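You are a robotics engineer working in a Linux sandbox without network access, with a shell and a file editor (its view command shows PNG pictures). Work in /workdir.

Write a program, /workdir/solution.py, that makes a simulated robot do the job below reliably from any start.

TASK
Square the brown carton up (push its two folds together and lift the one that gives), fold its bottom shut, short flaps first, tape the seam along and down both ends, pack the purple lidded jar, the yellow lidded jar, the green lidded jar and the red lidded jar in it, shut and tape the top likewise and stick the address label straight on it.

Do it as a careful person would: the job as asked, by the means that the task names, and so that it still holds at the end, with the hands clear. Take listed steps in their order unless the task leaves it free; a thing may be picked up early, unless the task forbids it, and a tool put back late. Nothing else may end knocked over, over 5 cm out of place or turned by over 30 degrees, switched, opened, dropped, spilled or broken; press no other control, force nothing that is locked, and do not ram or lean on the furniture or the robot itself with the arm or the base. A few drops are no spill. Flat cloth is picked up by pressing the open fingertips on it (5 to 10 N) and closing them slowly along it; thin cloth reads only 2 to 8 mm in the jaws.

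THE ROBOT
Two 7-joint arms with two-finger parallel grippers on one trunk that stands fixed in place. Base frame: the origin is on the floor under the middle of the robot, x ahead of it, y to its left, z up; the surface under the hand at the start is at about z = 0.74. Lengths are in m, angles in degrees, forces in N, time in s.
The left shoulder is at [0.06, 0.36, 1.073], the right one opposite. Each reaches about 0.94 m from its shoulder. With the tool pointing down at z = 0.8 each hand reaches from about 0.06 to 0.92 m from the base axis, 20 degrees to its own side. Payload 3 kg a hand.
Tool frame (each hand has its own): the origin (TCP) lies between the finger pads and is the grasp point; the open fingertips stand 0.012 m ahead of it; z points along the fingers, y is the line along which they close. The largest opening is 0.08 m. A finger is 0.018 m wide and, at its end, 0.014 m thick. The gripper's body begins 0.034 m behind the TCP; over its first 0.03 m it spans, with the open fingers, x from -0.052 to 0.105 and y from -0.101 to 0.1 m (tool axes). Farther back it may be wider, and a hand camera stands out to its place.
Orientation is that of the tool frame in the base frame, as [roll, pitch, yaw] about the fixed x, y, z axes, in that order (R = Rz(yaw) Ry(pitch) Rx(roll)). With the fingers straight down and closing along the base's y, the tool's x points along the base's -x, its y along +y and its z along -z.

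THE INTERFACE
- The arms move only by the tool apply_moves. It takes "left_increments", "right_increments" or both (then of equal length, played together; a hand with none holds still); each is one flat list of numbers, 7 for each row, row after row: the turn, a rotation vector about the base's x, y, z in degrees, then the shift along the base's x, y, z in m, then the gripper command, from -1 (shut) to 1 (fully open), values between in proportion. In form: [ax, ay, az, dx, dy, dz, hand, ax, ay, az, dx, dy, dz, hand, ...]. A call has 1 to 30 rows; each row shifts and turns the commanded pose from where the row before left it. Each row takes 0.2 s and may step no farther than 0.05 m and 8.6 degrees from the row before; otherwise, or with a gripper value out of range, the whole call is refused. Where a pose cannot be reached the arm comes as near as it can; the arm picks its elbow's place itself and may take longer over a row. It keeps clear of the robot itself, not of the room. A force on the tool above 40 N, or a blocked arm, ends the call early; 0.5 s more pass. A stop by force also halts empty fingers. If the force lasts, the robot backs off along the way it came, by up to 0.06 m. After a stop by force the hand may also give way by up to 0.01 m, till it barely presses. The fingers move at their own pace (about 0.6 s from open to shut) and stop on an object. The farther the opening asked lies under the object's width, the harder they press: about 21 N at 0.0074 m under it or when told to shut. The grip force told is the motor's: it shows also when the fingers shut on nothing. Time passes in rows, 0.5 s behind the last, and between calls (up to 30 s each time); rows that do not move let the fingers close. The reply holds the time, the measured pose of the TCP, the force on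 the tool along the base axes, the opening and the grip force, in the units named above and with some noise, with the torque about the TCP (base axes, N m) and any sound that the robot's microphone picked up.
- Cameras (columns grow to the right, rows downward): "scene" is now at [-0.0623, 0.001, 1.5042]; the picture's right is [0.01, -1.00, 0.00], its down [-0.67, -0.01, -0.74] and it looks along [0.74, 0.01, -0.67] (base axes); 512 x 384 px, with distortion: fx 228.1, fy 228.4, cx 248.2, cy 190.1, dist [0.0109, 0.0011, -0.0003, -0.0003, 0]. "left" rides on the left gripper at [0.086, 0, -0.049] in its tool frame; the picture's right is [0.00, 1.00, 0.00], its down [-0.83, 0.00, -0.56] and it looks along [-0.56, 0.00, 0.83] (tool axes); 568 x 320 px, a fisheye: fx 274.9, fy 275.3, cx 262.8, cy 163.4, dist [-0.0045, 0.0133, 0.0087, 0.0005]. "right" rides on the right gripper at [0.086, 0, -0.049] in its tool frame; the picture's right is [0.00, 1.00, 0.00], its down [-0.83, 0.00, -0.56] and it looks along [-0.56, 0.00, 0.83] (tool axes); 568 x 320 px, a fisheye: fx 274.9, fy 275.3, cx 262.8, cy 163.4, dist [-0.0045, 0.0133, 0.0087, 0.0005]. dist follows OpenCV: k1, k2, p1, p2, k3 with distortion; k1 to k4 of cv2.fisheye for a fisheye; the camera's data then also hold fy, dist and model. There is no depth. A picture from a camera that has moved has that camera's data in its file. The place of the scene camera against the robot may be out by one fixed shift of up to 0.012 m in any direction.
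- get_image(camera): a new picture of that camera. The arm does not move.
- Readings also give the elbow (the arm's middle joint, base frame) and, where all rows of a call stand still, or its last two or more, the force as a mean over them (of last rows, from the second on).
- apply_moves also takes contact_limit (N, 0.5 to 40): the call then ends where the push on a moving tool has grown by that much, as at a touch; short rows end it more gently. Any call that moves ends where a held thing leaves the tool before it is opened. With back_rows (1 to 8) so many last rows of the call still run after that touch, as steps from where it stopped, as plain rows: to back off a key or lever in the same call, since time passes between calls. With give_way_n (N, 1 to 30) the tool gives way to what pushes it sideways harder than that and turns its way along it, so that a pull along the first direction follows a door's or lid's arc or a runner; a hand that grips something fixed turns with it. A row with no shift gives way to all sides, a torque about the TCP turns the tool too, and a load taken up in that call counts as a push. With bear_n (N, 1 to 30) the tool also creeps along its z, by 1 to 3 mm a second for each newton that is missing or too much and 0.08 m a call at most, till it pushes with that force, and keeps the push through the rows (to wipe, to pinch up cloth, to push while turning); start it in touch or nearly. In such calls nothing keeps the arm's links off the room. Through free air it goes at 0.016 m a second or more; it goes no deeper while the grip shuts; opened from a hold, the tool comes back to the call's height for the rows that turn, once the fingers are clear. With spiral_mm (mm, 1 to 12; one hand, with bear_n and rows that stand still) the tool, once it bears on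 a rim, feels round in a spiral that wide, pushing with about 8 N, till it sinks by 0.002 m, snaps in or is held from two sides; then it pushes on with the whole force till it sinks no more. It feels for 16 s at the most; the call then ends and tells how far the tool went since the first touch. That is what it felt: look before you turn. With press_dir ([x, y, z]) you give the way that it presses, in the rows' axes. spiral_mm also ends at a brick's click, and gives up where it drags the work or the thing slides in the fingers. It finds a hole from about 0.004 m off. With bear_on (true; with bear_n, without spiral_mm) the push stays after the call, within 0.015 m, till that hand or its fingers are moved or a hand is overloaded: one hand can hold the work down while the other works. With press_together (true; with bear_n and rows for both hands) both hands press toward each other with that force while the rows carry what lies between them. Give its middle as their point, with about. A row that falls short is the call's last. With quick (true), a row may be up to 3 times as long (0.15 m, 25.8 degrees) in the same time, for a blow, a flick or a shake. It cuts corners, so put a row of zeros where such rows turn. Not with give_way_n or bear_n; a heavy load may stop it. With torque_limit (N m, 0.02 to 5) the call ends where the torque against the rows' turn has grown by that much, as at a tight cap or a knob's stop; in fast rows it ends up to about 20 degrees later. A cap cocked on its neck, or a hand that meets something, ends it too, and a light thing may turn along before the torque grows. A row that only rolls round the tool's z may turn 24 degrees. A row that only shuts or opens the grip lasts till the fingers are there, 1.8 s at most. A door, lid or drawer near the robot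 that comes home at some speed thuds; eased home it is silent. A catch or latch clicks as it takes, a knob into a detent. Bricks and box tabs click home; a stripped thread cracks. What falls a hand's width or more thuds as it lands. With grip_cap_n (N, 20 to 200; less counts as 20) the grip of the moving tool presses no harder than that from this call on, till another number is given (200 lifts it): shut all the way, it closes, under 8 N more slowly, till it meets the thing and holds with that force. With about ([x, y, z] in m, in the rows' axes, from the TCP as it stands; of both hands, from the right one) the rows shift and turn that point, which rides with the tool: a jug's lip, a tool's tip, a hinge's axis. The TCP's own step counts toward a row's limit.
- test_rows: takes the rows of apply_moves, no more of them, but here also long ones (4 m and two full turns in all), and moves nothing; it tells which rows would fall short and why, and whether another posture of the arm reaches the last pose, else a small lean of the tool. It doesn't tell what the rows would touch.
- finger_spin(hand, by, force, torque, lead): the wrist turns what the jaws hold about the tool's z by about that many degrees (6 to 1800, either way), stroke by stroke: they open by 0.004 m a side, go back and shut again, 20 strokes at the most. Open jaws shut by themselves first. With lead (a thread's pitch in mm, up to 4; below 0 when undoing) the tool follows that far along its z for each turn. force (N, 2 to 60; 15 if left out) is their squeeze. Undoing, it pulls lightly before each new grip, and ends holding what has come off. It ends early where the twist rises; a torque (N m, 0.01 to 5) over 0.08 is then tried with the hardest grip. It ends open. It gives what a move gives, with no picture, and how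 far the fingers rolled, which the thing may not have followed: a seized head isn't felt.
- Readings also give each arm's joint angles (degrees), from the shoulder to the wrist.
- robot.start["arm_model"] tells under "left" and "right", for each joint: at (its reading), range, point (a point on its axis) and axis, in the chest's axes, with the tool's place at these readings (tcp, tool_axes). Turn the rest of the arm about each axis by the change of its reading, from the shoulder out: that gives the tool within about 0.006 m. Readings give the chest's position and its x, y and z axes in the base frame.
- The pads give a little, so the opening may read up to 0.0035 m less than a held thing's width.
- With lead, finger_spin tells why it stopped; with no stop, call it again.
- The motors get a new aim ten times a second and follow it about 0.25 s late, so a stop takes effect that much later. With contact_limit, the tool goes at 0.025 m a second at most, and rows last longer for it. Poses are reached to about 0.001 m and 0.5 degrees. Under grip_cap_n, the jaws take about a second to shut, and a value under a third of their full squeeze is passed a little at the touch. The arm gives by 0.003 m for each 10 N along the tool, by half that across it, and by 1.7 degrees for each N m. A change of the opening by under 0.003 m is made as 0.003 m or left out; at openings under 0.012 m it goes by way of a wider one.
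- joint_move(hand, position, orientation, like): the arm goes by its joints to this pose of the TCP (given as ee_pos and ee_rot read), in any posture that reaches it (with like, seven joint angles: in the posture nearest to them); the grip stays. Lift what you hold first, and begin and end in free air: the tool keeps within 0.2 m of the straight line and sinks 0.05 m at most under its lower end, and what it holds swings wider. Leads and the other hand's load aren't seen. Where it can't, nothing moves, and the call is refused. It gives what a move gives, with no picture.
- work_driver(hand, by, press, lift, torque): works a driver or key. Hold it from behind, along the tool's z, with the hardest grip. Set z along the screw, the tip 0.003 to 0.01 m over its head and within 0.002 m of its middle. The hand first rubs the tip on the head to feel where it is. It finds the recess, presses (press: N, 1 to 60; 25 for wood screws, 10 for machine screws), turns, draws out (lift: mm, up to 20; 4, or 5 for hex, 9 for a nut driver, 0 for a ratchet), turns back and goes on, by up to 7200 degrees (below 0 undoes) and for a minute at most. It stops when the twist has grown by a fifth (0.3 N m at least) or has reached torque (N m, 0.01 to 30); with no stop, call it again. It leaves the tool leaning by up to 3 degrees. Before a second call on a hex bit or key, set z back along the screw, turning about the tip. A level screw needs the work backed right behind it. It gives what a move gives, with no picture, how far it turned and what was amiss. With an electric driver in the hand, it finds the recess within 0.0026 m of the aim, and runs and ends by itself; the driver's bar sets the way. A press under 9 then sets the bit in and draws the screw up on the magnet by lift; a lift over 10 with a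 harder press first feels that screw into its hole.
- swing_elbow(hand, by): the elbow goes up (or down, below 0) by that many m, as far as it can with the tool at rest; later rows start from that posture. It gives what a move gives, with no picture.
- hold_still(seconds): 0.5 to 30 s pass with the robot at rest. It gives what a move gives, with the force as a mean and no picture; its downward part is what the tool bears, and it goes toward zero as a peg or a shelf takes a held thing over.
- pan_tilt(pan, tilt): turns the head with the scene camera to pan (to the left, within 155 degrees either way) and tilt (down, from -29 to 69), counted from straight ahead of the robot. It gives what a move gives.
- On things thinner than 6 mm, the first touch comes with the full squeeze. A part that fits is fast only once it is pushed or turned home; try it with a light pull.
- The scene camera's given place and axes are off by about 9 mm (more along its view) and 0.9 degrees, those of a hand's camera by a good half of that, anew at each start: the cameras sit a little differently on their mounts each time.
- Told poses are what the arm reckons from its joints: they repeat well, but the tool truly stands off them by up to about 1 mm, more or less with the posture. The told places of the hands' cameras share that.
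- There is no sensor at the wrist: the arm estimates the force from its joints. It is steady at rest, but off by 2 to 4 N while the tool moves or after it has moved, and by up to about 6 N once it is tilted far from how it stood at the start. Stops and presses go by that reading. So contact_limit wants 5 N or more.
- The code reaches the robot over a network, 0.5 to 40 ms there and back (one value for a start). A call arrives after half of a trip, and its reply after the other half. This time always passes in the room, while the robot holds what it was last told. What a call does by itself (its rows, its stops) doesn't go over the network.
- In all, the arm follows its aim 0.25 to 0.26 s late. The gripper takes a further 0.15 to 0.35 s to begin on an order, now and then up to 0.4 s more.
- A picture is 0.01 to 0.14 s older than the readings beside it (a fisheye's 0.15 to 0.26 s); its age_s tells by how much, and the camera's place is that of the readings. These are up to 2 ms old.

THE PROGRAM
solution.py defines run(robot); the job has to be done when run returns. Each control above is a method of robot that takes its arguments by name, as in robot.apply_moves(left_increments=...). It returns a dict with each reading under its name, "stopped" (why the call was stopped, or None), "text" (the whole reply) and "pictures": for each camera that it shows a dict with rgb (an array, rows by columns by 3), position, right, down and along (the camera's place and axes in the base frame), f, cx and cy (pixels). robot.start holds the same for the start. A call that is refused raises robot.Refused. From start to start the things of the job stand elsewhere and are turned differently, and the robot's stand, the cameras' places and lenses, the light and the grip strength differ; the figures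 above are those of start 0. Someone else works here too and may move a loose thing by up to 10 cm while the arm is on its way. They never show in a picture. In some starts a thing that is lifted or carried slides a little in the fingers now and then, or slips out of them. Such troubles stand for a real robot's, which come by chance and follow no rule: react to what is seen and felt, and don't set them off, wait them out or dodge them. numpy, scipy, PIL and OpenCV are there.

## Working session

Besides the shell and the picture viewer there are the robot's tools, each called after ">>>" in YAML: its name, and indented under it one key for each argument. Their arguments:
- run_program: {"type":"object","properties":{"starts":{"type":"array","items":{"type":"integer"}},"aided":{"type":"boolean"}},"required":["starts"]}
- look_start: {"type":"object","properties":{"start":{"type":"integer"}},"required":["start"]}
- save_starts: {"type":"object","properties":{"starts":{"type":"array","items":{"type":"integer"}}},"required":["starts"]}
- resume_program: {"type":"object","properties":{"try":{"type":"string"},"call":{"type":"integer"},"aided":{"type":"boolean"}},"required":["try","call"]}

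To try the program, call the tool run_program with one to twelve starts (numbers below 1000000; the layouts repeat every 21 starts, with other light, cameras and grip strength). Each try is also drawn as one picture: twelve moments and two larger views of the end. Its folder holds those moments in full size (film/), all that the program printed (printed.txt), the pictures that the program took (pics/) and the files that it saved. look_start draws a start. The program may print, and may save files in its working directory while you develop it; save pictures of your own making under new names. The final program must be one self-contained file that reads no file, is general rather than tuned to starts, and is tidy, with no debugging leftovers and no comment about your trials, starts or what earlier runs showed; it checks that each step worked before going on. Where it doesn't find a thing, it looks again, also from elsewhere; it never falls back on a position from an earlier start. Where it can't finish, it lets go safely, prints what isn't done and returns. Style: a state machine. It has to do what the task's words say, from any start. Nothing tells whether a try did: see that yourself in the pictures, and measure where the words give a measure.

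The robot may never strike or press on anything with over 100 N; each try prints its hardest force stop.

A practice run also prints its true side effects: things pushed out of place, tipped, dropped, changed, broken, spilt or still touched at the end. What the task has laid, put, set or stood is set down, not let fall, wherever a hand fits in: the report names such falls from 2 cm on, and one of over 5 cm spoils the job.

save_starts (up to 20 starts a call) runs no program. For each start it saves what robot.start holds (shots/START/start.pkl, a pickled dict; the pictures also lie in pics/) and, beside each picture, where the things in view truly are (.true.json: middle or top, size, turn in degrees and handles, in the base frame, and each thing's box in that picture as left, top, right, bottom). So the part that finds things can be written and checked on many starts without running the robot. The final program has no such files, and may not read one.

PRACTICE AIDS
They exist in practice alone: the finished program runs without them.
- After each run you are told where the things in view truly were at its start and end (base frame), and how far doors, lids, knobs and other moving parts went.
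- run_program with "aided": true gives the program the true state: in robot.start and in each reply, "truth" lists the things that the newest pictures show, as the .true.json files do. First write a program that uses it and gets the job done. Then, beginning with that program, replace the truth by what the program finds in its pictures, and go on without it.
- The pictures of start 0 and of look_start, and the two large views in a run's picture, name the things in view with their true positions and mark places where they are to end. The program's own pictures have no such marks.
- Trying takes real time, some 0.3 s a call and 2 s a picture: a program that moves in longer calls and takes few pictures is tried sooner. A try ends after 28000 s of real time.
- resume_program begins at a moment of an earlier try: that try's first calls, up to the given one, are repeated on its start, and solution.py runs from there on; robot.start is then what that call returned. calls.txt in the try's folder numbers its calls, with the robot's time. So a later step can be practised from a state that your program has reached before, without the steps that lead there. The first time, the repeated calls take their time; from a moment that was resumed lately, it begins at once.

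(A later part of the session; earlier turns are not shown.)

```bash
cd /workdir; cat src/dev.py; cat tools/build.py; cat tools/off.py; cat tools/sum.sh; cat tools/log.sh; cat tools/views.py
```

```text
# ================================================================ DEV HARNESS (never in the final program)
import sys, pickle, base64, builtins, inspect, json, time


def log(*a):
    with open('log.txt', 'a') as f:
        builtins.print(*a, file=f)


def r1(a, n=1):
    return [round(float(x), n) for x in a]


HAND_BOXES = dict(body=((-0.032, -0.1, -0.105), (0.032, 0.1, -0.034)), box=((-0.052, -0.035, -0.10), (-0.03, 0.035, -0.034)),
                  stalk=((0.03, -0.02, -0.075), (0.105, 0.02, -0.034)), wrist=((-0.045, -0.045, -0.27), (0.045, 0.045, -0.10)))


def box_points(lo, hi):
    g = [np.linspace(a, b, max(2, int((b - a) / 0.02) + 1)) for a, b in zip(lo, hi)]
    return np.array(np.meshgrid(*g)).reshape(3, -1).T


HAND_PTS = {k: box_points(*b) for k, b in HAND_BOXES.items()}


def box_dist(P, lo, hi):
    return np.linalg.norm(np.maximum(0, np.maximum(np.array(lo) - P, P - np.array(hi))), axis=1).min()


def clearances(before, kw, things):
    worst = {}
    poses = {}
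    n = 1
    for h in HANDS:
        p, R = vec(*before[h + '_ee_pos']), Rotation.from_euler('xyz', before[h + '_ee_rot'], degrees=True).as_matrix()
        poses[h] = [(p, R)]
        for row in np.reshape(kw.get(h + '_increments', []), (-1, 7)):
            p, R = p + row[3:6], Rotation.from_rotvec(row[:3], degrees=True).as_matrix() @ R
            poses[h].append((p, R))
        n = max(n, len(poses[h]))
    obst = {'table': (vec(0.95, 0, 0.72), np.eye(3), vec(0.4, 0.7, 0.02)), 'leaflet': (vec(1.0, 0, 0.85), np.eye(3), vec(0.04, 0.25, 0.12))}
    for name, t in things.items():
        if 'jar' in name or 'label' in name or 'gun' in name:
            if t['centre'][2] < 0.82 and t.get('size'):
                obst[name.split()[0] if 'jar' in name else name.split()[-1]] = (vec(*t['centre']), rot(Z, t['yaw']), vec(*t['size']) / 2)
    for i in range(n):
        P = {h: poses[h][min(i, len(poses[h]) - 1)] for h in HANDS}
        for h in HANDS:
            if len(poses[h]) == 1:
                continue
            o = HANDS[1 - HANDS.index(h)]
            for part, pts in HAND_PTS.items():
                W = pts @ P[h][1].T + P[h][0]
                L = (W - P[o][0]) @ P[o][1]
                for other, b in HAND_BOXES.items():
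                    k = 'hands'
                    d = box_dist(L, *b)
                    if d < worst.get(k, (9,))[0]:
                        worst[k] = (d, f'{h[0]}.{part}-{other}')
                for k, (c, R, half) in obst.items():
                    d = box_dist((W - c) @ R, -half, half)
                    if d < worst.get(k, (9,))[0]:
                        worst[k] = (d, f'{h[0]}.{part}')
    return ' '.join(f'[{k} {w} {d * 1000:.0f}]' for k, (d, w) in worst.items() if d < (0.02 if k == 'hands' else 0.012) and not (k == 'gun' and w[0] == 'r'))


class Proxy:
    """counts and logs the calls; keeps the truth"""

    def __init__(s, robot, first):
        s.r, s.n, s.start, s.Refused = robot, first, robot.start, robot.Refused
        s.things = {t['name']: t for t in robot.start.get('truth') or []}
        s.fresh = set()
        s.job = None

    def __getattr__(s, name):
        def f(**kw):
            where = [f'{x.function}:{x.lineno}' for x in inspect.stack(0)[1:8]
                     if x.function not in ('call', 'go', 'move', 'both', 'f', 'run', 'set_grip', 'swing', 'wait', 'shoot', 'work')][:1]
            s.n += 1
            near = clearances(s.job.arms.reading, kw, s.things) if name == 'apply_moves' else ''
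            try:
                r = getattr(s.r, name)(**kw)
            except s.r.Refused as e:
                log(s.n, name, where, 'REFUSED', e)
                raise
            for t in r.get('truth') or []:
                s.things[t['name']] = t
                s.fresh.add(t['name'])
            if name == 'hold_still' and kw['seconds'] < 1:
                return r
            if name == 'get_image':
                p = dict(r['pictures'][kw['camera']])
                rec = dict(n=s.n, cam=kw['camera'], pic=p, truth=r.get('truth'), where=where, state=s.job and s.job.state,
                           reading={k: v for k, v in s.job.arms.reading.items() if k not in ('pictures', 'truth', 'text', 'arm_model')})
                rec['pic']['rgb'] = cv2.imencode('.png', np.ascontiguousarray(p['rgb']))[1].tobytes()
                if KEEP:
                    pickle.dump(rec, open(f'view_{s.n:04d}.pkl', 'wb'))
                return r
            hs = [h for h in HANDS if h + '_increments' in kw or kw.get('hand') == h] or HANDS
            line = f"{s.n} t{r['time']:.0f} {where[0] if where else name}"
            for h in hs:
                line += (f" |{h[0].upper()} {r1(1000 * vec(*r[h + '_ee_pos']), None)} F{r1(r[h + '_wrist_force'])} g{r[h + '_finger_gap'] * 1000:.1f}")
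                q = r[h + '_joint angles']
                m = np.minimum(np.array(q) - [-164, -99, -164, 6, -164, -33, -209], np.array([164, 99, 164, 174, 164, 179, 119]) - q)
                if VERBOSE or m.min() < 12:
                    line += f" q{r1(q, None)}"
                tq = vec(*r[h + '_wrist_torque'])
                if np.abs(tq).max() > 0.5:
                    line += f" T{r1(tq, 2)}"
            line = line.replace(', ', ',')
            for l in r['text'].splitlines():
                if l.startswith('heard') or 'reach' in l:
                    line += ' >> ' + l[:150]
            if r['stopped']:
                line += ' STOP ' + str(r['stopped'])
            log(line + (' NEAR ' + near if near else ''))
            return r
        return f


def abbreviate(P, names):
    c = P.things.get('brown carton', {})
    s = f"c={c.get('centre')} yaw={c.get('yaw')} tilt={c.get('tilt')} "
    s += ' '.join(''.join(w[0] if w != 'back' else 'k' for w in n.split()[2:]) + '=' + str(round(t['now']))
                  for n, t in sorted(P.things.items()) if 'now' in t and 'carton' in n and n in names)
    return s


def plain(v):
    if isinstance(v, (Flat, Carton)):
        return ('__obj__', type(v).__name__, dict(v.__dict__))
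    return v


NOTES = []


def note(*a):
    NOTES.append(a)


def true_carton(T, guess):
    walls = ['brown carton', 'brown carton back wall', 'brown carton left wall', 'brown carton right wall']
    f, k, l, r = (vec(*T[n]['centre']) for n in walls)
    mid = (f + k + l + r) / 4
    u = unit(level(r - l, 0)); u *= np.sign(u @ guess.u)
    return mid, math.degrees(math.atan2(u[1], u[0]))


class LogEyes(Eyes):
    """logs what is found, and how far from the truth where there is one"""

    def report(s, method, args, out):
        P = s.arms.robot
        scores = [np.round(np.ravel(n[2]), 2).tolist() if n[0] != 'tape' else round(float(np.min(n[2])), 2) for n in NOTES]
        NOTES.clear()
        T = {k: v for k, v in P.things.items() if k in P.fresh}
        text, err = str(out), ''
        try:
            if out is not None and method == 'flat':
                text = f'{r1(out.middle[:2] * 1000, None)} yaw {out.yaw:.1f} angle {out.angle:.0f}'
                t = T['brown carton']; err = r1([*(out.middle - t['centre'])[:2] * 1000, out.yaw - t['yaw'] - 90])
            if out is not None and method == 'carton':
                text = f'{r1(out.lid[:2] * 1000, None)} yaw {out.yaw:.1f} skew {out.skew:.1f} {r1(out.flaps.values(), None)}'
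                mid, yaw = true_carton(T, out); err = r1([*(out.lid - mid)[:2] * 1000, out.yaw - yaw])
            if out is not None and method == 'jar':
                text = f'{args[1]} {r1(out * 1000, None)}'
                err = r1((out - T[args[1] + ' lidded jar']['centre'] - 0.032 * Z) * 1000)
            if out is not None and method in ('gun', 'label'):
                text = f'{r1(out[0][:2] * 1000, None)} yaw {out[1]:.1f}'
                t = T['red tape gun' if method == 'gun' else 'address label']
                err = r1([*(out[0] - t['centre'])[:2] * 1000, (out[1] - t['yaw'] + 45) % 90 - 45])
        except KeyError:
            pass
        if not (method == 'jar' and len(args) > 4 and out is None):
            log(f'   {method.upper()} {text} score {scores}'.replace(', ', ','), f'ERR {err}'.replace(', ', ',') if err else '')
        if KEEP and method != 'taped':
            pickle.dump(dict(method=method, args=[plain(x) for x in args[1:]], first=P.n - len(s.latest) + 1, last=P.n, out=plain(out),
                             state=P.job.state, things=T, mount=s.mount, gain=s.gain), open(f'case_{P.n:04d}_{len(T) and method or method}.pkl', 'wb'))
        return out

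    def shoot(s, *hands):
        s.arms.robot.fresh = set()
        return Eyes.shoot(s, *hands)

    def calibrate(s, hand, views):
        ok = Eyes.calibrate(s, hand, views)
        log('   MOUNT', hand, r1(s.mount[hand][:3] * 1000), r1(np.degrees(s.mount[hand][3:]), 2), r1(s.gain[hand], 2), ok)
        return ok


for _m in ('flat', 'carton', 'jar', 'gun', 'label', 'taped'):
    def _f(s, *a, _m=_m):
        f = Eyes.__dict__[_m]
        return s.report(_m, a, f.__func__(*a) if isinstance(f, staticmethod) else f(s, *a))
    setattr(LogEyes, _m, _f)


def snapshot(job):
    A = job.arms
    keep = {k: v for k, v in job.__dict__.items() if k not in ('arms', 'eyes', 'step')}
    eyes = {k: v for k, v in job.eyes.__dict__.items() if k not in ('arms', 'latest')}
    pickle.dump(dict(n=A.robot.n, job={k: plain(v) for k, v in keep.items()}, eyes={k: plain(v) for k, v in eyes.items()},
                     aim=A.aim, grip=A.grip, things=A.robot.things), open(f'snap_{A.robot.n:04d}_{job.state}.pkl', 'wb'))


def restore(job, S):
    def rich(v):
        if isinstance(v, tuple) and len(v) == 3 and isinstance(v[0], str) and v[0] == '__obj__':
            o = object.__new__(globals()[v[1]]); o.__dict__.update(v[2]); return o
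        return v
    job.__dict__.update({k: rich(v) for k, v in S['job'].items()})
    job.eyes.__dict__.update({k: rich(v) for k, v in S['eyes'].items()})
    job.arms.aim, job.arms.grip = S['aim'], S['grip']
    job.arms.robot.things = {**S['things'], **job.arms.robot.things}


class Halt(BaseException):
    pass


def run(robot):
    S = pickle.loads(base64.b64decode(SNAP)) if SNAP else None
    P = Proxy(robot, S['n'] if S else 0)
    job = Job(P)
    P.job = job
    if EYES:
        job.eyes = globals()[EYES](job.arms)
    if S:
        restore(job, S)
    if BEGIN:
        job.state = BEGIN
    step = job.step
    def stepped():
        log(f'== {job.state} (after call {P.n})')
        snapshot(job)
        if job.state == UNTIL:
            raise Halt
        try:
            return step()
        except Setback as e:
            log('SETBACK', job.state, e)
            P.fresh = set()
            for c in ('left', 'right', 'scene'):
                job.arms.call('get_image', camera=c)
            T = P.things
            log('   TRUTH', {k: (t.get('centre'), t.get('yaw'), t.get('tilt')) for k, t in T.items() if k in P.fresh and 'tilt' in t})
            if STRICT:
                raise Halt
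            raise
    job.step = stepped
    try:
        job.work()
    except Halt:
        pass
    except Exception:
        import traceback
        log(traceback.format_exc())
#!/usr/bin/env python3
"""build.py [final] [from=RUN:STATE[:k]] [until=STATE] [begin=STATE] [eyes=TruthEyes] [v=1] [strict=0] [keep=0] [x=extra.py]"""
import sys,glob,base64,os
os.chdir('/workdir')
o=dict(a.split('=',1) if '=' in a else (a,'1') for a in sys.argv[1:])
src=''.join(open(f).read() for f in sorted(glob.glob('src/[a-z]_*.py')))
if 'final' not in o:
    snap=''
    if 'from' in o:
        r,st,*k=o['from'].split(':'); r,_,st_=r.partition('s'); d=glob.glob(f'runs/{int(r):03d}_'+(f'start{st_}' if st_ else '*'))[0]
        fs=sorted(glob.glob(f'{d}/**/snap_*_{st}.pkl',recursive=True)); f=fs[int(k[0]) if k else 0]
        snap=base64.b64encode(open(f,'rb').read()).decode(); print('resume',os.path.basename(d),'call',int(os.path.basename(f).split('_')[1]))
    src+=open('src/dev.py').read()
    for x in o.get('x','').split(','):
        if x: src+='\n'+open(x).read()
    src+=f"\nSNAP={snap!r}\nUNTIL={o.get('until')!r}\nBEGIN={o.get('begin')!r}\nEYES={o.get('eyes','LogEyes')!r}\nVERBOSE={int(o.get('v',0))}\nSTRICT={int(o.get('strict',1))}\nKEEP={int(o.get('keep',1))}\n"
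open('solution.py','w').write(src)
compile(src,'solution.py','exec')
"""offline harness: from off import *  (loads src/a_base + b_see)"""
import glob,pickle,cv2,numpy as np,time,sys,os
exec(open('/workdir/src/a_base.py').read()); exec(open('/workdir/src/b_see.py').read())
np.set_printoptions(precision=2,suppress=True,linewidth=170)
def rundir(r):
    r,_,s=str(r).partition('s'); return glob.glob(f'/workdir/runs/{int(r):03d}_'+(f'start{s}' if s else '*'))[0]
def rec(d,n):
    r=pickle.load(open(f'{d}/view_{n:04d}.pkl','rb'))
    r['pic']['rgb']=cv2.imdecode(np.frombuffer(r['pic']['rgb'],np.uint8),1); return r
def recs(d,a=0,b=9999):
    return [rec(d,n) for n in sorted(int(f[-8:-4]) for f in glob.glob(d+'/view_*.pkl')) if a<=n<=b]
def rich(v):
    if isinstance(v,tuple) and len(v)==3 and isinstance(v[0],str) and v[0]=='__obj__':
        o=object.__new__(globals()[v[1]]); o.__dict__.update(v[2]); return o
    return v
def cases(d,method='*'):
    for f in sorted(glob.glob(f'{d}/case_*_{method}.pkl')):
        c=pickle.load(open(f,'rb')); c['args']=[rich(a) for a in c['args']]; c['out']=rich(c['out']); yield c
def tile(ims,cols,out='/workdir/tmp/a.png',sc=1):
    ims=[cv2.resize(i,None,fx=sc,fy=sc,interpolation=cv2.INTER_AREA if sc<1 else cv2.INTER_CUBIC) if sc!=1 else i for i in ims]
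    ims=[np.dstack([i]*3) if i.ndim==2 else i for i in ims]
    H=max(i.shape[0] for i in ims);W=max(i.shape[1] for i in ims)
    ims=[cv2.copyMakeBorder(i,0,H-i.shape[0],0,W-i.shape[1],0) for i in ims]
    while len(ims)%cols: ims.append(ims[0]*0)
    cv2.imwrite(out,np.vstack([np.hstack(ims[i:i+cols]) for i in range(0,len(ims),cols)])[...,::-1])
def dots(view,P,col=(0,255,255),im=None,k=2,flip=True):
    im=cv2.resize(view.rgb,None,fx=k,fy=k,interpolation=cv2.INTER_CUBIC) if im is None else im
    for x,y in (view.px(P).reshape(-1,2)+0.5)*k-0.5:
        if 0<=x<im.shape[1]-1 and 0<=y<im.shape[0]-1: im[int(round(y)),int(round(x))]=col; im[int(round(y))+1 if y<im.shape[0]-2 else 0,int(round(x))]=col
    return im
def up(view,im): return im[::-1,::-1].copy() if view.axes[2,1]>0 else im
def true_carton(T,guess):
    walls=['brown carton','brown carton back wall','brown carton left wall','brown carton right wall']
    f,k,l,r=(vec(*T[n]['centre']) for n in walls); mid=(f+k+l+r)/4
    u=unit(level(r-l,0)); u*=np.sign(u@guess.u); w=unit(level(k-f,0)); w*=np.sign(w@guess.v)
    yaw=math.degrees(math.atan2(u[1],u[0])); c=Carton(mid,yaw,guess.upright,math.degrees(math.atan2(w[1],w[0]))-90-yaw)
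    for name,p in zip(('front','back','left','right'),(f,k,l,r)):
        key=('left' if (p-mid)@c.v>0 else 'right') if name in('front','back') else ('far' if (p-mid)@c.u>0 else 'near')
        c.flaps[key]=T.get(f"brown carton {name} {'top' if guess.upright else 'bottom'} flap",{}).get('now',np.nan)
    return c
_E={}
def eyes_of(r):
    f=f'/workdir/tmp/eyes_{r}.pkl'; E=Eyes(None)
    if os.path.exists(f): E.mount,E.gain=pickle.load(open(f,'rb')); return E
    R=recs(rundir(r),0,20)
    for h in HANDS: E.calibrate(h,[View(x['pic'],np.zeros(6)) for x in R if x['cam']==h])
    pickle.dump((E.mount,E.gain),open(f,'wb')); return E
def views_of(r,c):
    m,g=(c['mount'],c['gain']) if 'mount' in c else (eyes_of(r).mount,eyes_of(r).gain)
    return [View(x['pic'],m[x['cam']],g[x['cam']]) for x in recs(rundir(r),c['first'],c['last']) if x['cam']!='scene']
#!/bin/bash
# summary of the last N runs
for R in $(ls -d /workdir/runs/* | tail -${1:-1}); do echo "## $R  last: $(grep '^==' $R/log.txt | tail -1)"; grep -B${2:-1} "SETBACK\|STOP\|Error\|REFUSED" $R/log.txt | cut -c1-${3:-230}; done
#!/bin/bash
R=$(ls -d /workdir/runs/* | tail -1); echo $R $(date +%T); cat $(find $R -name log.txt) | cut -c1-${1:-260}
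#!/usr/bin/env python3
"""views.py run cols scale n1 n2 ... : montage of kept views (call numbers), hand views turned so that up is up"""
import sys,glob,pickle,cv2,numpy as np
r_,_,st_=sys.argv[1].partition('s'); d=glob.glob(f'/workdir/runs/{int(r_):03d}_'+(f'start{st_}' if st_ else '*'))[0]; cols=int(sys.argv[2]); sc=float(sys.argv[3]); ims=[]
for n in sys.argv[4:]:
    n,*crop=n.split(':')
    r=pickle.load(open(f'{d}/view_{int(n):04d}.pkl','rb')); im=cv2.imdecode(np.frombuffer(r['pic']['rgb'],np.uint8),1)[...,::-1].copy()
    if r['pic']['down'][2]>0: im=im[::-1,::-1].copy()
    if crop:
        x,y,w,h=map(int,crop[0].split(',')); im=im[y:y+h,x:x+w]
    im=cv2.resize(im,None,fx=sc,fy=sc,interpolation=cv2.INTER_CUBIC if sc>1 else cv2.INTER_AREA)
    cv2.putText(im,f"{n} {r['cam']}",(3,12),0,0.45,(0,255,255),1); ims.append(im)
H=max(i.shape[0] for i in ims);W=max(i.shape[1] for i in ims)
ims=[cv2.copyMakeBorder(i,0,H-i.shape[0],0,W-i.shape[1],0) for i in ims]
while len(ims)%cols: ims.append(ims[0]*0)
cv2.imwrite('/workdir/tmp/a.png',np.vstack([np.hstack(ims[i:i+cols]) for i in range(0,len(ims),cols)]))
```

```bash
cd /workdir; cat tmp/v11.py; cat tmp/v8.py; ls runs | tail -12; cut -c1-220 runs/059_start4/log.txt | grep -v "^[0-9]" | head -70
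```

```text
import sys; sys.path.insert(0,'/workdir/tools')
import off; from off import *
from scipy.signal import find_peaks
A=np.arange(-110,92,2.0); res={}
for r in ('58s2','59s4','59s5'):
  for c in cases(rundir(r),'carton'):
    t=c['out']
    if t.flaps['left']>85 and t.flaps['right']>85: continue
    if r=='59s4' and t.flaps['left']>85: t.flaps['left']=1.5
    views=views_of(r,c); S=StandingShape(t.upright); v=vec(*t.lid[:2],t.yaw,t.skew,*[t.flaps[k] for k in FLAPS]); v=S.settle(v,views)
    for i in range(4,8):
        if i>5 and v[4]>25: continue
        step=np.eye(8)[i]; moved=np.abs(S.dashes(v+step)-S.dashes(v)).max(axis=(1,2))>5e-4
        F=[]
        for a in A:
            w=v.copy(); w[i]=a; D=S.dashes(w)[moved]; vis=[S.visible(w,x)[moved] for x in views]
            F.append([np.concatenate([x.support(*x.project(D),wd)[m] for x,m in zip(views,vis)]) for wd in (2.5,4.0)])
        for name,f in dict(sq25=lambda f:f[0].sum()/math.sqrt(len(f[0])+10),sq4=lambda f:f[1].sum()/math.sqrt(len(f[1])+10),b25=lambda f:(f[0]-0.15).sum(),b4=lambda f:(f[1]-0.2).sum()).items():
            m=np.array([f(x) for x in F]); good=m[abs(A-v[i])<5].max(); k=np.argmax(np.where(abs(A-v[i])>16,m,-99))
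            res.setdefault(name,[]).append((round(m[k]/good,2),r,c['first'],i,round(v[i]),int(A[k])))
for k,L in res.items(): print(k,len(L),np.median([l[0] for l in L]),[tuple(map(lambda x:x if isinstance(x,str) else float(x),l)) for l in sorted(L,reverse=True)[:7]])
import sys; sys.path.insert(0,'/workdir/tools')
import off; from off import *
N=[]; off.note=lambda *a: N.append(a)
rng=np.random.default_rng(0); big=float(sys.argv[1]); what=sys.argv[2].split(',')
def sc(): 
    o=[np.round(np.ravel(x),2).tolist() for n in N for x in n[2:]]; N.clear(); return o
for r in sys.argv[3:]:
    d=rundir(r); R=recs(d,0,20); E=Eyes(None)
    for h in HANDS: E.calibrate(h,[View(x['pic'],np.zeros(6)) for x in R if x['cam']==h])
    print(r,E.gain)
    for c in cases(d):
        m=c['method']
        if m not in what: continue
        views=[View(x['pic'],E.mount[x['cam']],E.gain[x['cam']]) for x in recs(d,c['first'],c['last']) if x['cam']!='scene']
        t=c['out']; dx=level(rng.uniform(-1,1,2)*big,0); dy=rng.uniform(-1,1)*big*250; t0=time.time()
        if m=='flat':
            o=E.flat(views,Flat(t.middle+dx,t.yaw+dy,t.angle+rng.uniform(0,3))); e=o and (*(o.middle-t.middle)[:2]*1000,o.yaw-t.yaw,o.angle-t.angle)
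        if m=='carton':
            shut=t.flaps['left']>85; loose=() if shut else FLAPS[:2] if t.flaps['left']>20 else FLAPS
            o=E.carton(views,Carton(t.lid+dx,t.yaw+dy,t.upright,0,{k:v+rng.uniform(-10,10)*(k in loose) for k,v in t.flaps.items()}))
            e=o and (*(o.lid-t.lid)[:2]*1000,o.yaw-t.yaw,o.skew-t.skew,*[o.flaps[k]-t.flaps[k] for k in FLAPS])
        if m=='jar':
            o=E.jar(views,c['args'][0],t+dx,0.15); e=None if o is None else (o-level(t,0.814))*1000
        if m=='gun':
            o=E.gun(views,t[0]+dx,0.2); e=o and (*(o[0]-t[0])[:2]*1000,o[1]-t[1])
        if m=='label':
            o=E.label(views,t[0]+dx,t[1]+dy,0.12,32); e=o and (*(o[0]-t[0])[:2]*1000,o[1]-t[1])
        print('  ',c['first'],m,None if e is None else np.round(e,1),sc(),f'{time.time()-t0:.1f}s')
051_start0
052_start0
053_start0
054_start0
055_start0
056_start0
057_start0
058_start1
058_start2
058_start3
059_start4
059_start5
== survey (after call 0)
   MOUNT left [4.6, 0.5, -4.5] [-0.49, 0.51, 0.09] [1.05, 0.99, 0.94] True
   MOUNT right [-0.8, 1.5, -5.8] [-0.37, 0.4, -0.36] [1.08, 1.0, 0.89] True
== size_up (after call 20)
   FLAT [712,34] yaw -8.8 angle 3 score [[0.51],[0.51]] ERR [0.7,-0.3,0.2]
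== draw_near (after call 24)
== size_up (after call 27)
   FLAT [636,-6] yaw -10.4 angle 3 score [[0.53],[0.53]] ERR [-0.9,0.0,-0.4]
== draw_near (after call 31)
== size_up (after call 34)
   FLAT [617,0] yaw -1.2 angle 2 score [[0.52]] ERR [-0.4,0.2,-0.2]
== square_up (after call 38)
== size_up (after call 55)
   FLAT [616,0] yaw -1.0 angle 23 score [[0.47]] ERR [-0.2,0.2,-0.0]
== crease (after call 59)
   FLAT [617,-2] yaw -1.3 angle 91 score [[0.44]] ERR [0.8,-3.0,-0.3]
== upend (after call 70)
== take_stock (after call 74)
   CARTON [653,-76] yaw -5.7 skew -6.2 [92,1,-1,-2] score [[0.46]] ERR [0.7,0.3,-0.1]
== splay_long (after call 78)
SETBACK splay_long stopped in row 7 (left hand): the force on the tool passed its limit at 56 N (the readings are from after the stop); the commanded pose is now the measured one
   TRUTH {'purple lidded jar': ([0.756, 0.294, 0.782], -98.0, 0), 'yellow lidded jar': ([0.756, 0.204, 0.782], -80.0, 0), 'green lidded jar': ([0.842, 0.293, 0.782], -85.0, 0), 'red lidded jar': ([0.842, 0.203, 0.782], -
== recover (after call 83)
== take_stock (after call 88)
   CARTON [664,-75] yaw -7.0 skew -6.3 [2,0,-1,-2] score [[0.48]] ERR [0.3,0.5,-0.2]
== splay_long (after call 92)
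== take_stock (after call 101)
   CARTON [663,-75] yaw -7.4 skew -5.6 [-52,-51,-1,-3] score [[0.48]] ERR [-0.3,-0.1,0.4]
== fold_short (after call 105)
SETBACK fold_short the right hand fell short of its aim
   TRUTH {'purple lidded jar': ([0.756, 0.294, 0.782], -98.0, 0), 'yellow lidded jar': ([0.756, 0.204, 0.782], -80.0, 0), 'green lidded jar': ([0.842, 0.293, 0.782], -85.0, 0), 'red lidded jar': ([0.842, 0.203, 0.782], -
== recover (after call 109)
SETBACK recover the right hand fell short of its aim
   TRUTH {'purple lidded jar': ([0.756, 0.294, 0.782], -98.0, 0), 'yellow lidded jar': ([0.756, 0.204, 0.782], -80.0, 0), 'green lidded jar': ([0.842, 0.293, 0.782], -85.0, 0), 'red lidded jar': ([0.842, 0.203, 0.782], -
== recover (after call 115)
SETBACK recover the right hand fell short of its aim
   TRUTH {'purple lidded jar': ([0.756, 0.294, 0.782], -98.0, 0), 'yellow lidded jar': ([0.756, 0.204, 0.782], -80.0, 0), 'green lidded jar': ([0.842, 0.293, 0.782], -85.0, 0), 'red lidded jar': ([0.842, 0.203, 0.782], -
== recover (after call 121)
SETBACK recover the right hand fell short of its aim
   TRUTH {'purple lidded jar': ([0.756, 0.294, 0.782], -98.0, 0), 'yellow lidded jar': ([0.756, 0.204, 0.782], -80.0, 0), 'green lidded jar': ([0.842, 0.293, 0.782], -85.0, 0), 'red lidded jar': ([0.842, 0.203, 0.782], -
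== recover (after call 127)
SETBACK recover the right hand fell short of its aim
   TRUTH {'purple lidded jar': ([0.756, 0.294, 0.782], -98.0, 0), 'yellow lidded jar': ([0.756, 0.204, 0.782], -80.0, 0), 'green lidded jar': ([0.842, 0.293, 0.782], -85.0, 0), 'red lidded jar': ([0.842, 0.203, 0.782], -
== recover (after call 133)
SETBACK recover the right hand fell short of its aim
   TRUTH {'purple lidded jar': ([0.756, 0.294, 0.782], -98.0, 0), 'yellow lidded jar': ([0.756, 0.204, 0.782], -80.0, 0), 'green lidded jar': ([0.842, 0.293, 0.782], -85.0, 0), 'red lidded jar': ([0.842, 0.203, 0.782], -
== recover (after call 139)
== give_up (after call 139)
SETBACK give_up the right hand fell short of its aim
   TRUTH {'purple lidded jar': ([0.756, 0.294, 0.782], -98.0, 0), 'yellow lidded jar': ([0.756, 0.204, 0.782], -80.0, 0), 'green lidded jar': ([0.842, 0.293, 0.782], -85.0, 0), 'red lidded jar': ([0.842, 0.203, 0.782], -
```

```bash
cd /workdir; cut -c1-200 runs/059_start5/log.txt | grep -v "^[0-9]"
```

```text
== survey (after call 0)
   MOUNT left [2.0, 1.3, -3.4] [0.2, 0.01, -0.42] [1.02, 0.99, 0.98] True
   MOUNT right [-2.4, 2.1, 2.5] [0.07, 0.3, 0.16] [1.0, 1.0, 1.0] True
== size_up (after call 20)
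   FLAT [723,13] yaw 6.7 angle 2 score [[0.52]] ERR [0.1,0.1,-0.3]
== draw_near (after call 24)
== size_up (after call 27)
   FLAT [651,-13] yaw -15.1 angle 3 score [[0.55],[0.55]] ERR [0.0,0.3,-0.1]
== draw_near (after call 31)
== size_up (after call 34)
   FLAT [615,0] yaw -0.6 angle 3 score [[0.52]] ERR [-0.3,-0.2,0.4]
== square_up (after call 38)
== size_up (after call 55)
   FLAT [614,-1] yaw -0.9 angle 23 score [[0.46]] ERR [-1.0,0.1,0.1]
== crease (after call 59)
   FLAT [616,-3] yaw -1.5 angle 92 score [[0.4]] ERR [0.9,-2.8,-0.5]
== upend (after call 70)
== take_stock (after call 74)
   CARTON [653,-78] yaw -5.5 skew -6.2 [2,0,-2,-2] score [[0.45]] ERR [0.2,0.2,0.1]
== splay_long (after call 78)
== take_stock (after call 87)
   CARTON [651,-80] yaw -6.0 skew -4.5 [-51,-52,0,-2] score [[0.48]] ERR [-0.1,0.0,0.3]
== fold_short (after call 91)
== take_stock (after call 99)
   CARTON [651,-80] yaw -5.3 skew -1.5 [-51,-52,62,60] score [[0.47]] ERR [-0.3,-0.2,0.0]
== fold_long (after call 103)
== take_stock (after call 128)
   CARTON [649,-92] yaw -5.4 skew -2.3 [52,52,54,56] score [[0.38]] ERR [-0.1,0.3,-0.1]
== hold_shut (after call 132)
== take_gun (after call 137)
   GUN [745,-425] yaw 8.4 score [[0.76]] 
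   GUN [745,-425] yaw 9.3 score [[0.72]] ERR [-0.4,-0.4,-0.7]
== tape_far_end (after call 147)
== tape_seam (after call 152)
== tape_near_end (after call 161)
== return_gun (after call 174)
   GUN [745,-425] yaw 8.0 score [[0.76]] ERR [-0.2,0.1,-1.0]
== take_stock (after call 182)
   CARTON [652,-91] yaw -4.1 skew -2.2 [90,90,90,90] score [[0.45]] ERR [0.5,-0.2,0.0]
== check_tape (after call 186)
   TAPED 1.0 score [0.61] 
   TAPED 1.0 score [0.94] 
   TAPED 1.0 score [0.73] 
== take_stock (after call 190)
   CARTON [651,-91] yaw -4.2 skew -2.2 [90,90,90,90] score [[0.46]] ERR [0.4,-0.0,-0.1]
== turn_over (after call 194)
== take_stock (after call 210)
   CARTON [644,-75] yaw -3.7 skew 2.4 [2,2,0,-1] score [[0.49]] ERR [-0.2,-0.3,0.2]
== splay_long (after call 214)
== take_stock (after call 223)
   CARTON [643,-76] yaw -3.8 skew 2.3 [-70,-70,-1,-1] score [[0.53]] ERR [0.1,-0.2,0.0]
== splay_short (after call 227)
== take_stock (after call 236)
   CARTON [650,-80] yaw -6.6 skew 2.3 [-70,-70,-70,-59] score [[0.58]] ERR [-0.3,-0.1,-0.1]
== take_jar (after call 240)
   JAR purple [765,299,814] score [[0.84,0.67]] ERR [0.3,-1.0,0.0]
   JAR purple [766,300,814] score [[0.77,0.36]] ERR [0.6,-0.3,0.0]
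== put_jar (after call 252)
== take_stock (after call 259)
   CARTON [648,-81] yaw -7.4 skew 2.3 [-70,-70,-70,-59] score [[0.56]] ERR [-0.2,-0.4,-0.0]
   JAR purple [602,-105,811] score [[0.91]] ERR [0.6,-0.0,0.2]
== take_jar (after call 263)
   JAR yellow [757,210,814] score [[0.86,0.64]] ERR [0.2,0.2,0.0]
   JAR yellow [757,210,814] score [[0.86,0.33]] ERR [0.2,-0.0,0.0]
== put_jar (after call 275)
== take_stock (after call 282)
   CARTON [647,-80] yaw -7.2 skew 2.4 [-69,-70,-70,-59] score [[0.56]] ERR [-0.1,0.1,0.2]
   JAR purple [601,-105,811] score [[0.9]] ERR [1.3,0.4,0.2]
   JAR yellow [611,-42,811] score [[0.69]] ERR [0.0,-0.8,0.2]
== take_jar (after call 286)
   JAR green [850,292,814] score [[0.9,0.81]] ERR [-0.7,-0.5,0.0]
   JAR green [851,291,814] score [[0.8,0.39]] ERR [0.3,-0.6,0.0]
== put_jar (after call 298)
== take_stock (after call 305)
   CARTON [647,-80] yaw -7.1 skew 2.2 [-70,-71,-70,-60] score [[0.52]] ERR [-0.1,0.0,0.3]
   JAR purple [601,-104,811] score [[0.92]] ERR [1.1,0.7,0.2]
   JAR yellow [611,-42,811] score [[0.69]] ERR [0.1,-0.8,0.2]
   JAR green [672,-113,811] score [[0.91]] ERR [-0.4,0.9,0.2]
== take_jar (after call 309)
   JAR red [842,203,814] score [[0.79,0.68]] ERR [-0.2,0.6,0.0]
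   JAR red [843,202,814] score [[0.84,0.39]] ERR [0.7,-0.2,0.0]
== put_jar (after call 321)
== take_stock (after call 328)
   CARTON [647,-81] yaw -7.2 skew 2.3 [-70,-70,-70,-60] score [[0.52]] ERR [-0.2,-0.0,0.2]
   JAR purple [601,-104,811] score [[0.92]] ERR [1.2,0.7,0.2]
   JAR yellow [611,-42,811] score [[0.69]] ERR [-0.1,-0.6,0.2]
   JAR green [672,-113,811] score [[0.92]] ERR [-0.5,1.0,0.2]
   JAR red [685,-51,811] score [[0.64]] ERR [-0.7,0.2,0.2]
== raise_short (after call 332)
== take_stock (after call 339)
   CARTON [642,-79] yaw -8.3 skew 2.3 [-69,-70,7,5] score [[0.47]] ERR [0.0,-0.0,0.3]
== fold_short (after call 343)
== take_stock (after call 351)
   CARTON [642,-79] yaw -8.3 skew 2.3 [-70,-70,48,57] score [[0.47]] ERR [-0.4,-0.1,0.2]
== fold_long (after call 355)
== take_stock (after call 380)
   CARTON [642,-79] yaw -8.5 skew 2.2 [36,41,55,50] score [[0.4]] ERR [-0.1,-0.5,0.1]
== hold_shut (after call 384)
== take_gun (after call 390)
   GUN [745,-425] yaw 8.2 score [[0.78]] 
   GUN [745,-425] yaw 8.5 score [[0.74]] ERR [-0.5,0.1,-0.5]
== tape_far_end (after call 400)
== tape_seam (after call 405)
== tape_near_end (after call 414)
== return_gun (after call 426)
   GUN [751,-429] yaw 7.3 score [[0.8]] ERR [0.4,-0.0,-0.7]
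== take_stock (after call 434)
   CARTON [644,-80] yaw -8.2 skew 2.5 [90,90,90,90] score [[0.47]] ERR [-0.2,-0.3,0.1]
== check_tape (after call 438)
   TAPED 1.0 score [0.6] 
   TAPED 1.0 score [0.98] 
   TAPED 1.0 score [0.79] 
== take_stock (after call 442)
   CARTON [644,-79] yaw -8.5 skew 2.4 [90,90,90,90] score [[0.46]] ERR [0.1,-0.1,-0.2]
== fetch_label (after call 446)
   LABEL [833,-285] yaw 7.6 score [[0.74]] ERR [-1.4,-0.3,-0.4]
   LABEL [833,-285] yaw 7.6 score [[0.76]] ERR [-1.3,-0.2,-0.4]
== lay_label (after call 460)
== smooth_label (after call 471)
   CARTON [639,-79] yaw -8.4 skew 2.4 [90,90,90,90] score [[0.44]] ERR [0.1,0.1,-0.1]
   LABEL [635,-96] yaw -8.6 score [[0.85]] ERR [-0.4,0.2,0.4]
== stand_clear (after call 484)
```

```bash
cd /workdir; for r in 058_start1 058_start2 058_start3 059_start4 059_start5; do echo $r; grep -A4 "== draw_near" runs/$r/log.txt | cut -c1-200; done; ls runs/059_start5 | grep -v "view_\|case_\|snap_"; cat runs/059_start5/printed.txt | head
```

```text
058_start1
== draw_near (after call 25)
26 t26 draw_near:349 |L [599,250,971] F[1.4,0.1,0.0] g80.0 |R [691,-72,776] F[1.6,-2.8,0.7] g80.0
27 t28 draw_near:350 |R [692,-72,764] F[-4.2,-2.7,14.3] g80.0
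28 t29 draw_near:351 |R [602,-82,765] F[5.0,0.9,9.7] g80.0
29 t31 look_flat:325 |L [599,250,971] F[2.3,1.2,-1.9] g80.0 |R [598,-84,930] F[1.8,-1.2,-1.8] g80.0
058_start2
== draw_near (after call 25)
26 t25 draw_near:349 |L [600,250,970] F[0.6,-1.6,-0.4] g80.0 |R [736,-77,776] F[0.0,0.5,1.2] g80.0
27 t26 draw_near:350 |R [736,-77,764] F[-2.9,-0.8,10.3] g80.0
28 t29 draw_near:351 |R [604,-84,764] F[3.5,2.2,9.7] g80.0
29 t30 look_flat:325 |L [600,250,970] F[-0.4,-0.5,-0.3] g80.0 |R [601,-84,930] F[-0.4,-0.7,-1.0] g80.0
058_start3
== draw_near (after call 25)
26 t26 draw_near:349 |L [600,250,970] F[1.7,0.0,-2.4] g80.1 |R [693,-86,775] F[-1.0,-0.4,-1.7] g80.1
27 t27 draw_near:350 |R [694,-86,764] F[-6.1,-3.7,11.7] g80.1
28 t29 draw_near:351 |R [604,-85,764] F[2.5,-0.3,10.7] g80.1
29 t31 look_flat:325 |L [600,250,970] F[1.6,-0.3,-2.1] g80.1 |R [600,-85,930] F[-0.8,0.5,1.8] g80.1
059_start4
== draw_near (after call 24)
25 t34 draw_near:900 |L [600,250,970] F[0.0,1.3,-0.4] g79.9 |R [690,-48,776] F[-1.4,1.2,1.6] g79.9
26 t35 draw_near:901 |R [691,-48,764] F[-5.0,-1.2,12.8] g79.9
27 t37 draw_near:902 |R [606,-83,765] F[3.5,3.9,12.4] g79.9
== size_up (after call 27)
--
== draw_near (after call 31)
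32 t50 draw_near:900 |L [600,250,970] F[0.7,1.5,-0.4] g79.9 |R [612,-88,775] F[-1.3,-0.2,1.2] g79.9
33 t52 draw_near:901 |R [612,-88,764] F[-5.9,-3.2,17.6] g79.9
34 t53 draw_near:902 |R [606,-84,765] F[1.7,0.0,12.8] g79.9
== size_up (after call 34)
059_start5
== draw_near (after call 24)
25 t29 draw_near:900 |L [600,250,970] F[-0.8,0.4,-2.6] g80.0 |R [723,-72,775] F[2.4,-1.4,0.0] g80.0
26 t30 draw_near:901 |R [724,-72,764] F[-0.7,-2.2,9.8] g80.0 T[-0.03,0.59,0.1]
27 t33 draw_near:902 |R [606,-84,764] F[6.5,0.4,9.4] g80.0 T[0.07,0.54,0.07]
== size_up (after call 27)
--
== draw_near (after call 31)
32 t47 draw_near:900 |L [601,249,970] F[-1.1,0.2,-2.1] g80.0 |R [620,-92,775] F[2.6,-1.1,-0.4] g80.0
33 t48 draw_near:901 |R [620,-92,764] F[-2.3,-3.5,10.9] g79.6
34 t50 draw_near:902 |R [606,-85,764] F[6.6,-2.2,8.9] g80.0
== size_up (after call 34)
calls.txt
film
film.png
log.txt
pics
printed.txt
solution.py
```

View /workdir/runs/059_start5/film.png

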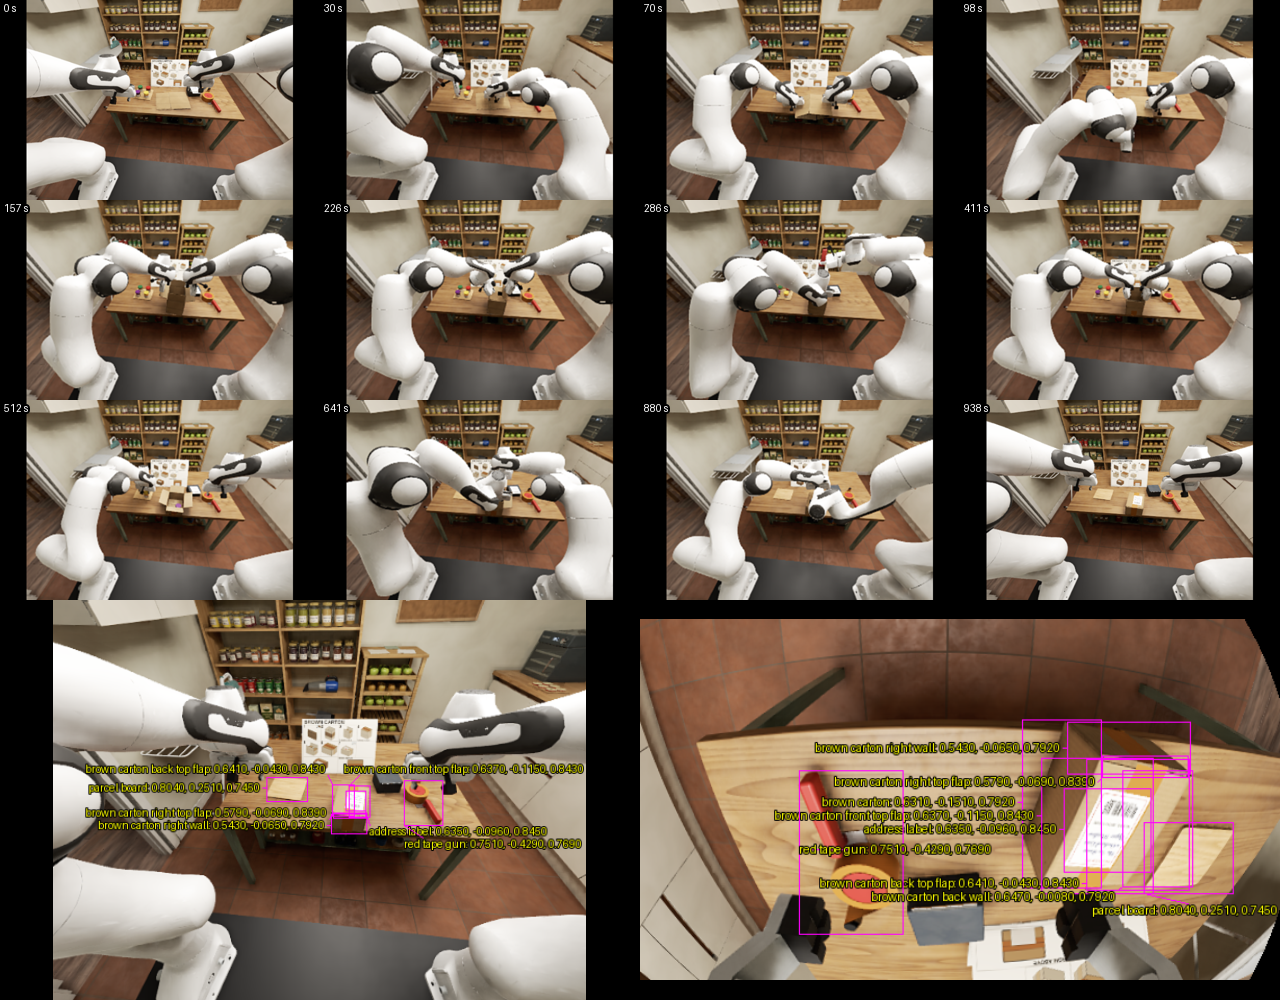

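```bash
cd /workdir; for r in 058_start1 058_start2 058_start3; do grep -n "FLAT\|flat" runs/$r/log.txt | head -8 | cut -c1-200; done; ls runs/059_start5/film; head -40 runs/059_start5/calls.txt | cut -c1-160
```

```text
7:21 t19 look_flat:325 |L [600,169,1030] F[2.5,1.1,0.4] g80.0 |R [600,-230,1029] F[0.6,1.5,-1.3] g80.0
8:22 t21 look_flat:326 |L [680,79,970] F[2.1,-0.8,-0.8] g80.0 |R [680,-179,970] F[2.6,0.4,0.5] g80.0
9:   FLAT c=[0.724, 0.006, 0.742] yaw=-105.0 tilt=0 kbf=0 ktf=0 kw=178 fbf=0 lbf=0 ltf=0 lw=2 rbf=0 rtf=0 rw=2
14:29 t31 look_flat:325 |L [599,250,971] F[2.3,1.2,-1.9] g80.0 |R [598,-84,930] F[1.8,-1.2,-1.8] g80.0
15:30 t34 look_flat:326 |L [570,70,970] F[0.7,0.1,-0.2] g80.0 |R [569,-189,969] F[2.2,-0.6,-1.5] g80.0
16:   FLAT c=[0.612, 0.001, 0.742] yaw=-90.0 tilt=0 kbf=0 ktf=0 kw=178 fbf=0 lbf=0 ltf=0 lw=2 rbf=0 rtf=0 rw=2
35:51 t61 look_flat:325 |L [611,132,930] F[2.1,-0.4,-1.7] g0.0 |R [611,-267,929] F[0.8,0.8,-0.7] g0.0
36:52 t64 look_flat:326 |L [572,72,970] F[1.9,1.0,-1.3] g79.8 |R [571,-187,969] F[2.3,-1.2,-2.6] g80.0
7:21 t19 look_flat:325 |L [600,170,1030] F[1.2,1.4,-0.5] g80.0 |R [600,-230,1030] F[0.1,0.3,-1.1] g80.0
8:22 t21 look_flat:326 |L [680,80,970] F[0.2,-0.5,-1.3] g80.0 |R [680,-180,970] F[0.5,-0.6,0.4] g80.0
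9:   FLAT c=[0.735, 0.008, 0.742] yaw=-83.0 tilt=0 kbf=0 ktf=0 kw=178 fbf=0 ftf=0 lbf=0 ltf=0 lw=2
14:29 t30 look_flat:325 |L [600,250,970] F[-0.4,-0.5,-0.3] g80.0 |R [601,-84,930] F[-0.4,-0.7,-1.0] g80.0
15:30 t33 look_flat:326 |L [570,70,970] F[1.6,0.9,0.3] g80.0 |R [571,-190,970] F[0.0,-0.1,0.1] g80.0
16:   FLAT c=[0.619, 0.001, 0.742] yaw=-91.0 tilt=0 kbf=0 ktf=0 kw=178 fbf=0 ftf=0 lbf=0 ltf=0 lw=2 rbf=0 rw=2
36:52 t61 look_flat:325 |L [622,132,929] F[1.0,0.7,-1.0] g0.0 |R [614,-268,929] F[0.2,0.5,-0.6] g0.0
37:53 t64 look_flat:326 |L [582,72,969] F[0.7,0.1,-1.0] g79.8 |R [575,-188,969] F[0.9,-0.2,0.5] g80.0
7:21 t19 look_flat:325 |L [600,170,1030] F[2.0,1.6,-1.3] g80.1 |R [600,-231,1030] F[0.1,-1.6,-0.7] g80.1
8:22 t21 look_flat:326 |L [680,80,970] F[-2.6,0.4,-1.2] g80.1 |R [681,-180,970] F[1.0,-1.2,-0.3] g80.1
9:   FLAT c=[0.722, -0.006, 0.742] yaw=-103.0 tilt=0 kbf=0 ktf=0 kw=178 fbf=0 ftf=0 lbf=0 ltf=0 lw=2 rbf=0 rtf=0 rw=2
14:29 t31 look_flat:325 |L [600,250,970] F[1.6,-0.3,-2.1] g80.1 |R [600,-85,930] F[-0.8,0.5,1.8] g80.1
15:30 t33 look_flat:326 |L [569,70,970] F[0.8,0.3,0.9] g80.1 |R [571,-190,970] F[-1.5,-0.8,-1.2] g80.1
16:   FLAT c=[0.614, -0.001, 0.742] yaw=-90.0 tilt=0 kbf=0 ktf=0 kw=178 fbf=0 lbf=0 ltf=0 lw=2 rbf=0 rtf=0 rw=2
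36:52 t61 look_flat:325 |L [614,130,930] F[0.0,0.5,1.0] g0.0 |R [614,-270,929] F[-0.9,0.2,-2.4] g0.0
37:53 t64 look_flat:326 |L [575,70,969] F[1.2,2.1,-1.0] g79.4 |R [575,-190,969] F[-0.2,1.5,-1.0] g79.4
00_0s.png
01_30s.png
02_70s.png
03_98s.png
04_157s.png
05_226s.png
06_286s.png
07_411s.png
08_512s.png
09_641s.png
10_880s.png
11_938s.png
1 2.1 s apply_moves
2 3.1 s hold_still
3 3.1 s get_image
4 3.2 s get_image
5 6.6 s apply_moves
6 7.6 s hold_still
7 7.6 s get_image
8 7.7 s get_image
9 10.2 s apply_moves
10 11.2 s hold_still
11 11.2 s get_image
12 11.3 s get_image
13 13.8 s apply_moves
14 14.8 s hold_still
15 14.9 s get_image
16 14.9 s get_image
17 17.1 s apply_moves
18 18.1 s hold_still
19 18.1 s get_image
20 18.1 s get_image
21 24.4 s apply_moves
22 25.5 s hold_still
23 25.5 s get_image
24 25.5 s get_image
25 29.1 s apply_moves
26 30.4 s apply_moves
27 32.8 s apply_moves
28 36.5 s apply_moves
29 37.5 s hold_still
30 37.6 s get_image
31 37.6 s get_image
32 46.7 s apply_moves
33 48.0 s apply_moves
34 49.7 s apply_moves
35 53.6 s apply_moves
36 54.6 s hold_still
37 54.6 s get_image
38 54.7 s get_image
39 58.0 s apply_moves
40 59.0 s apply_moves
```

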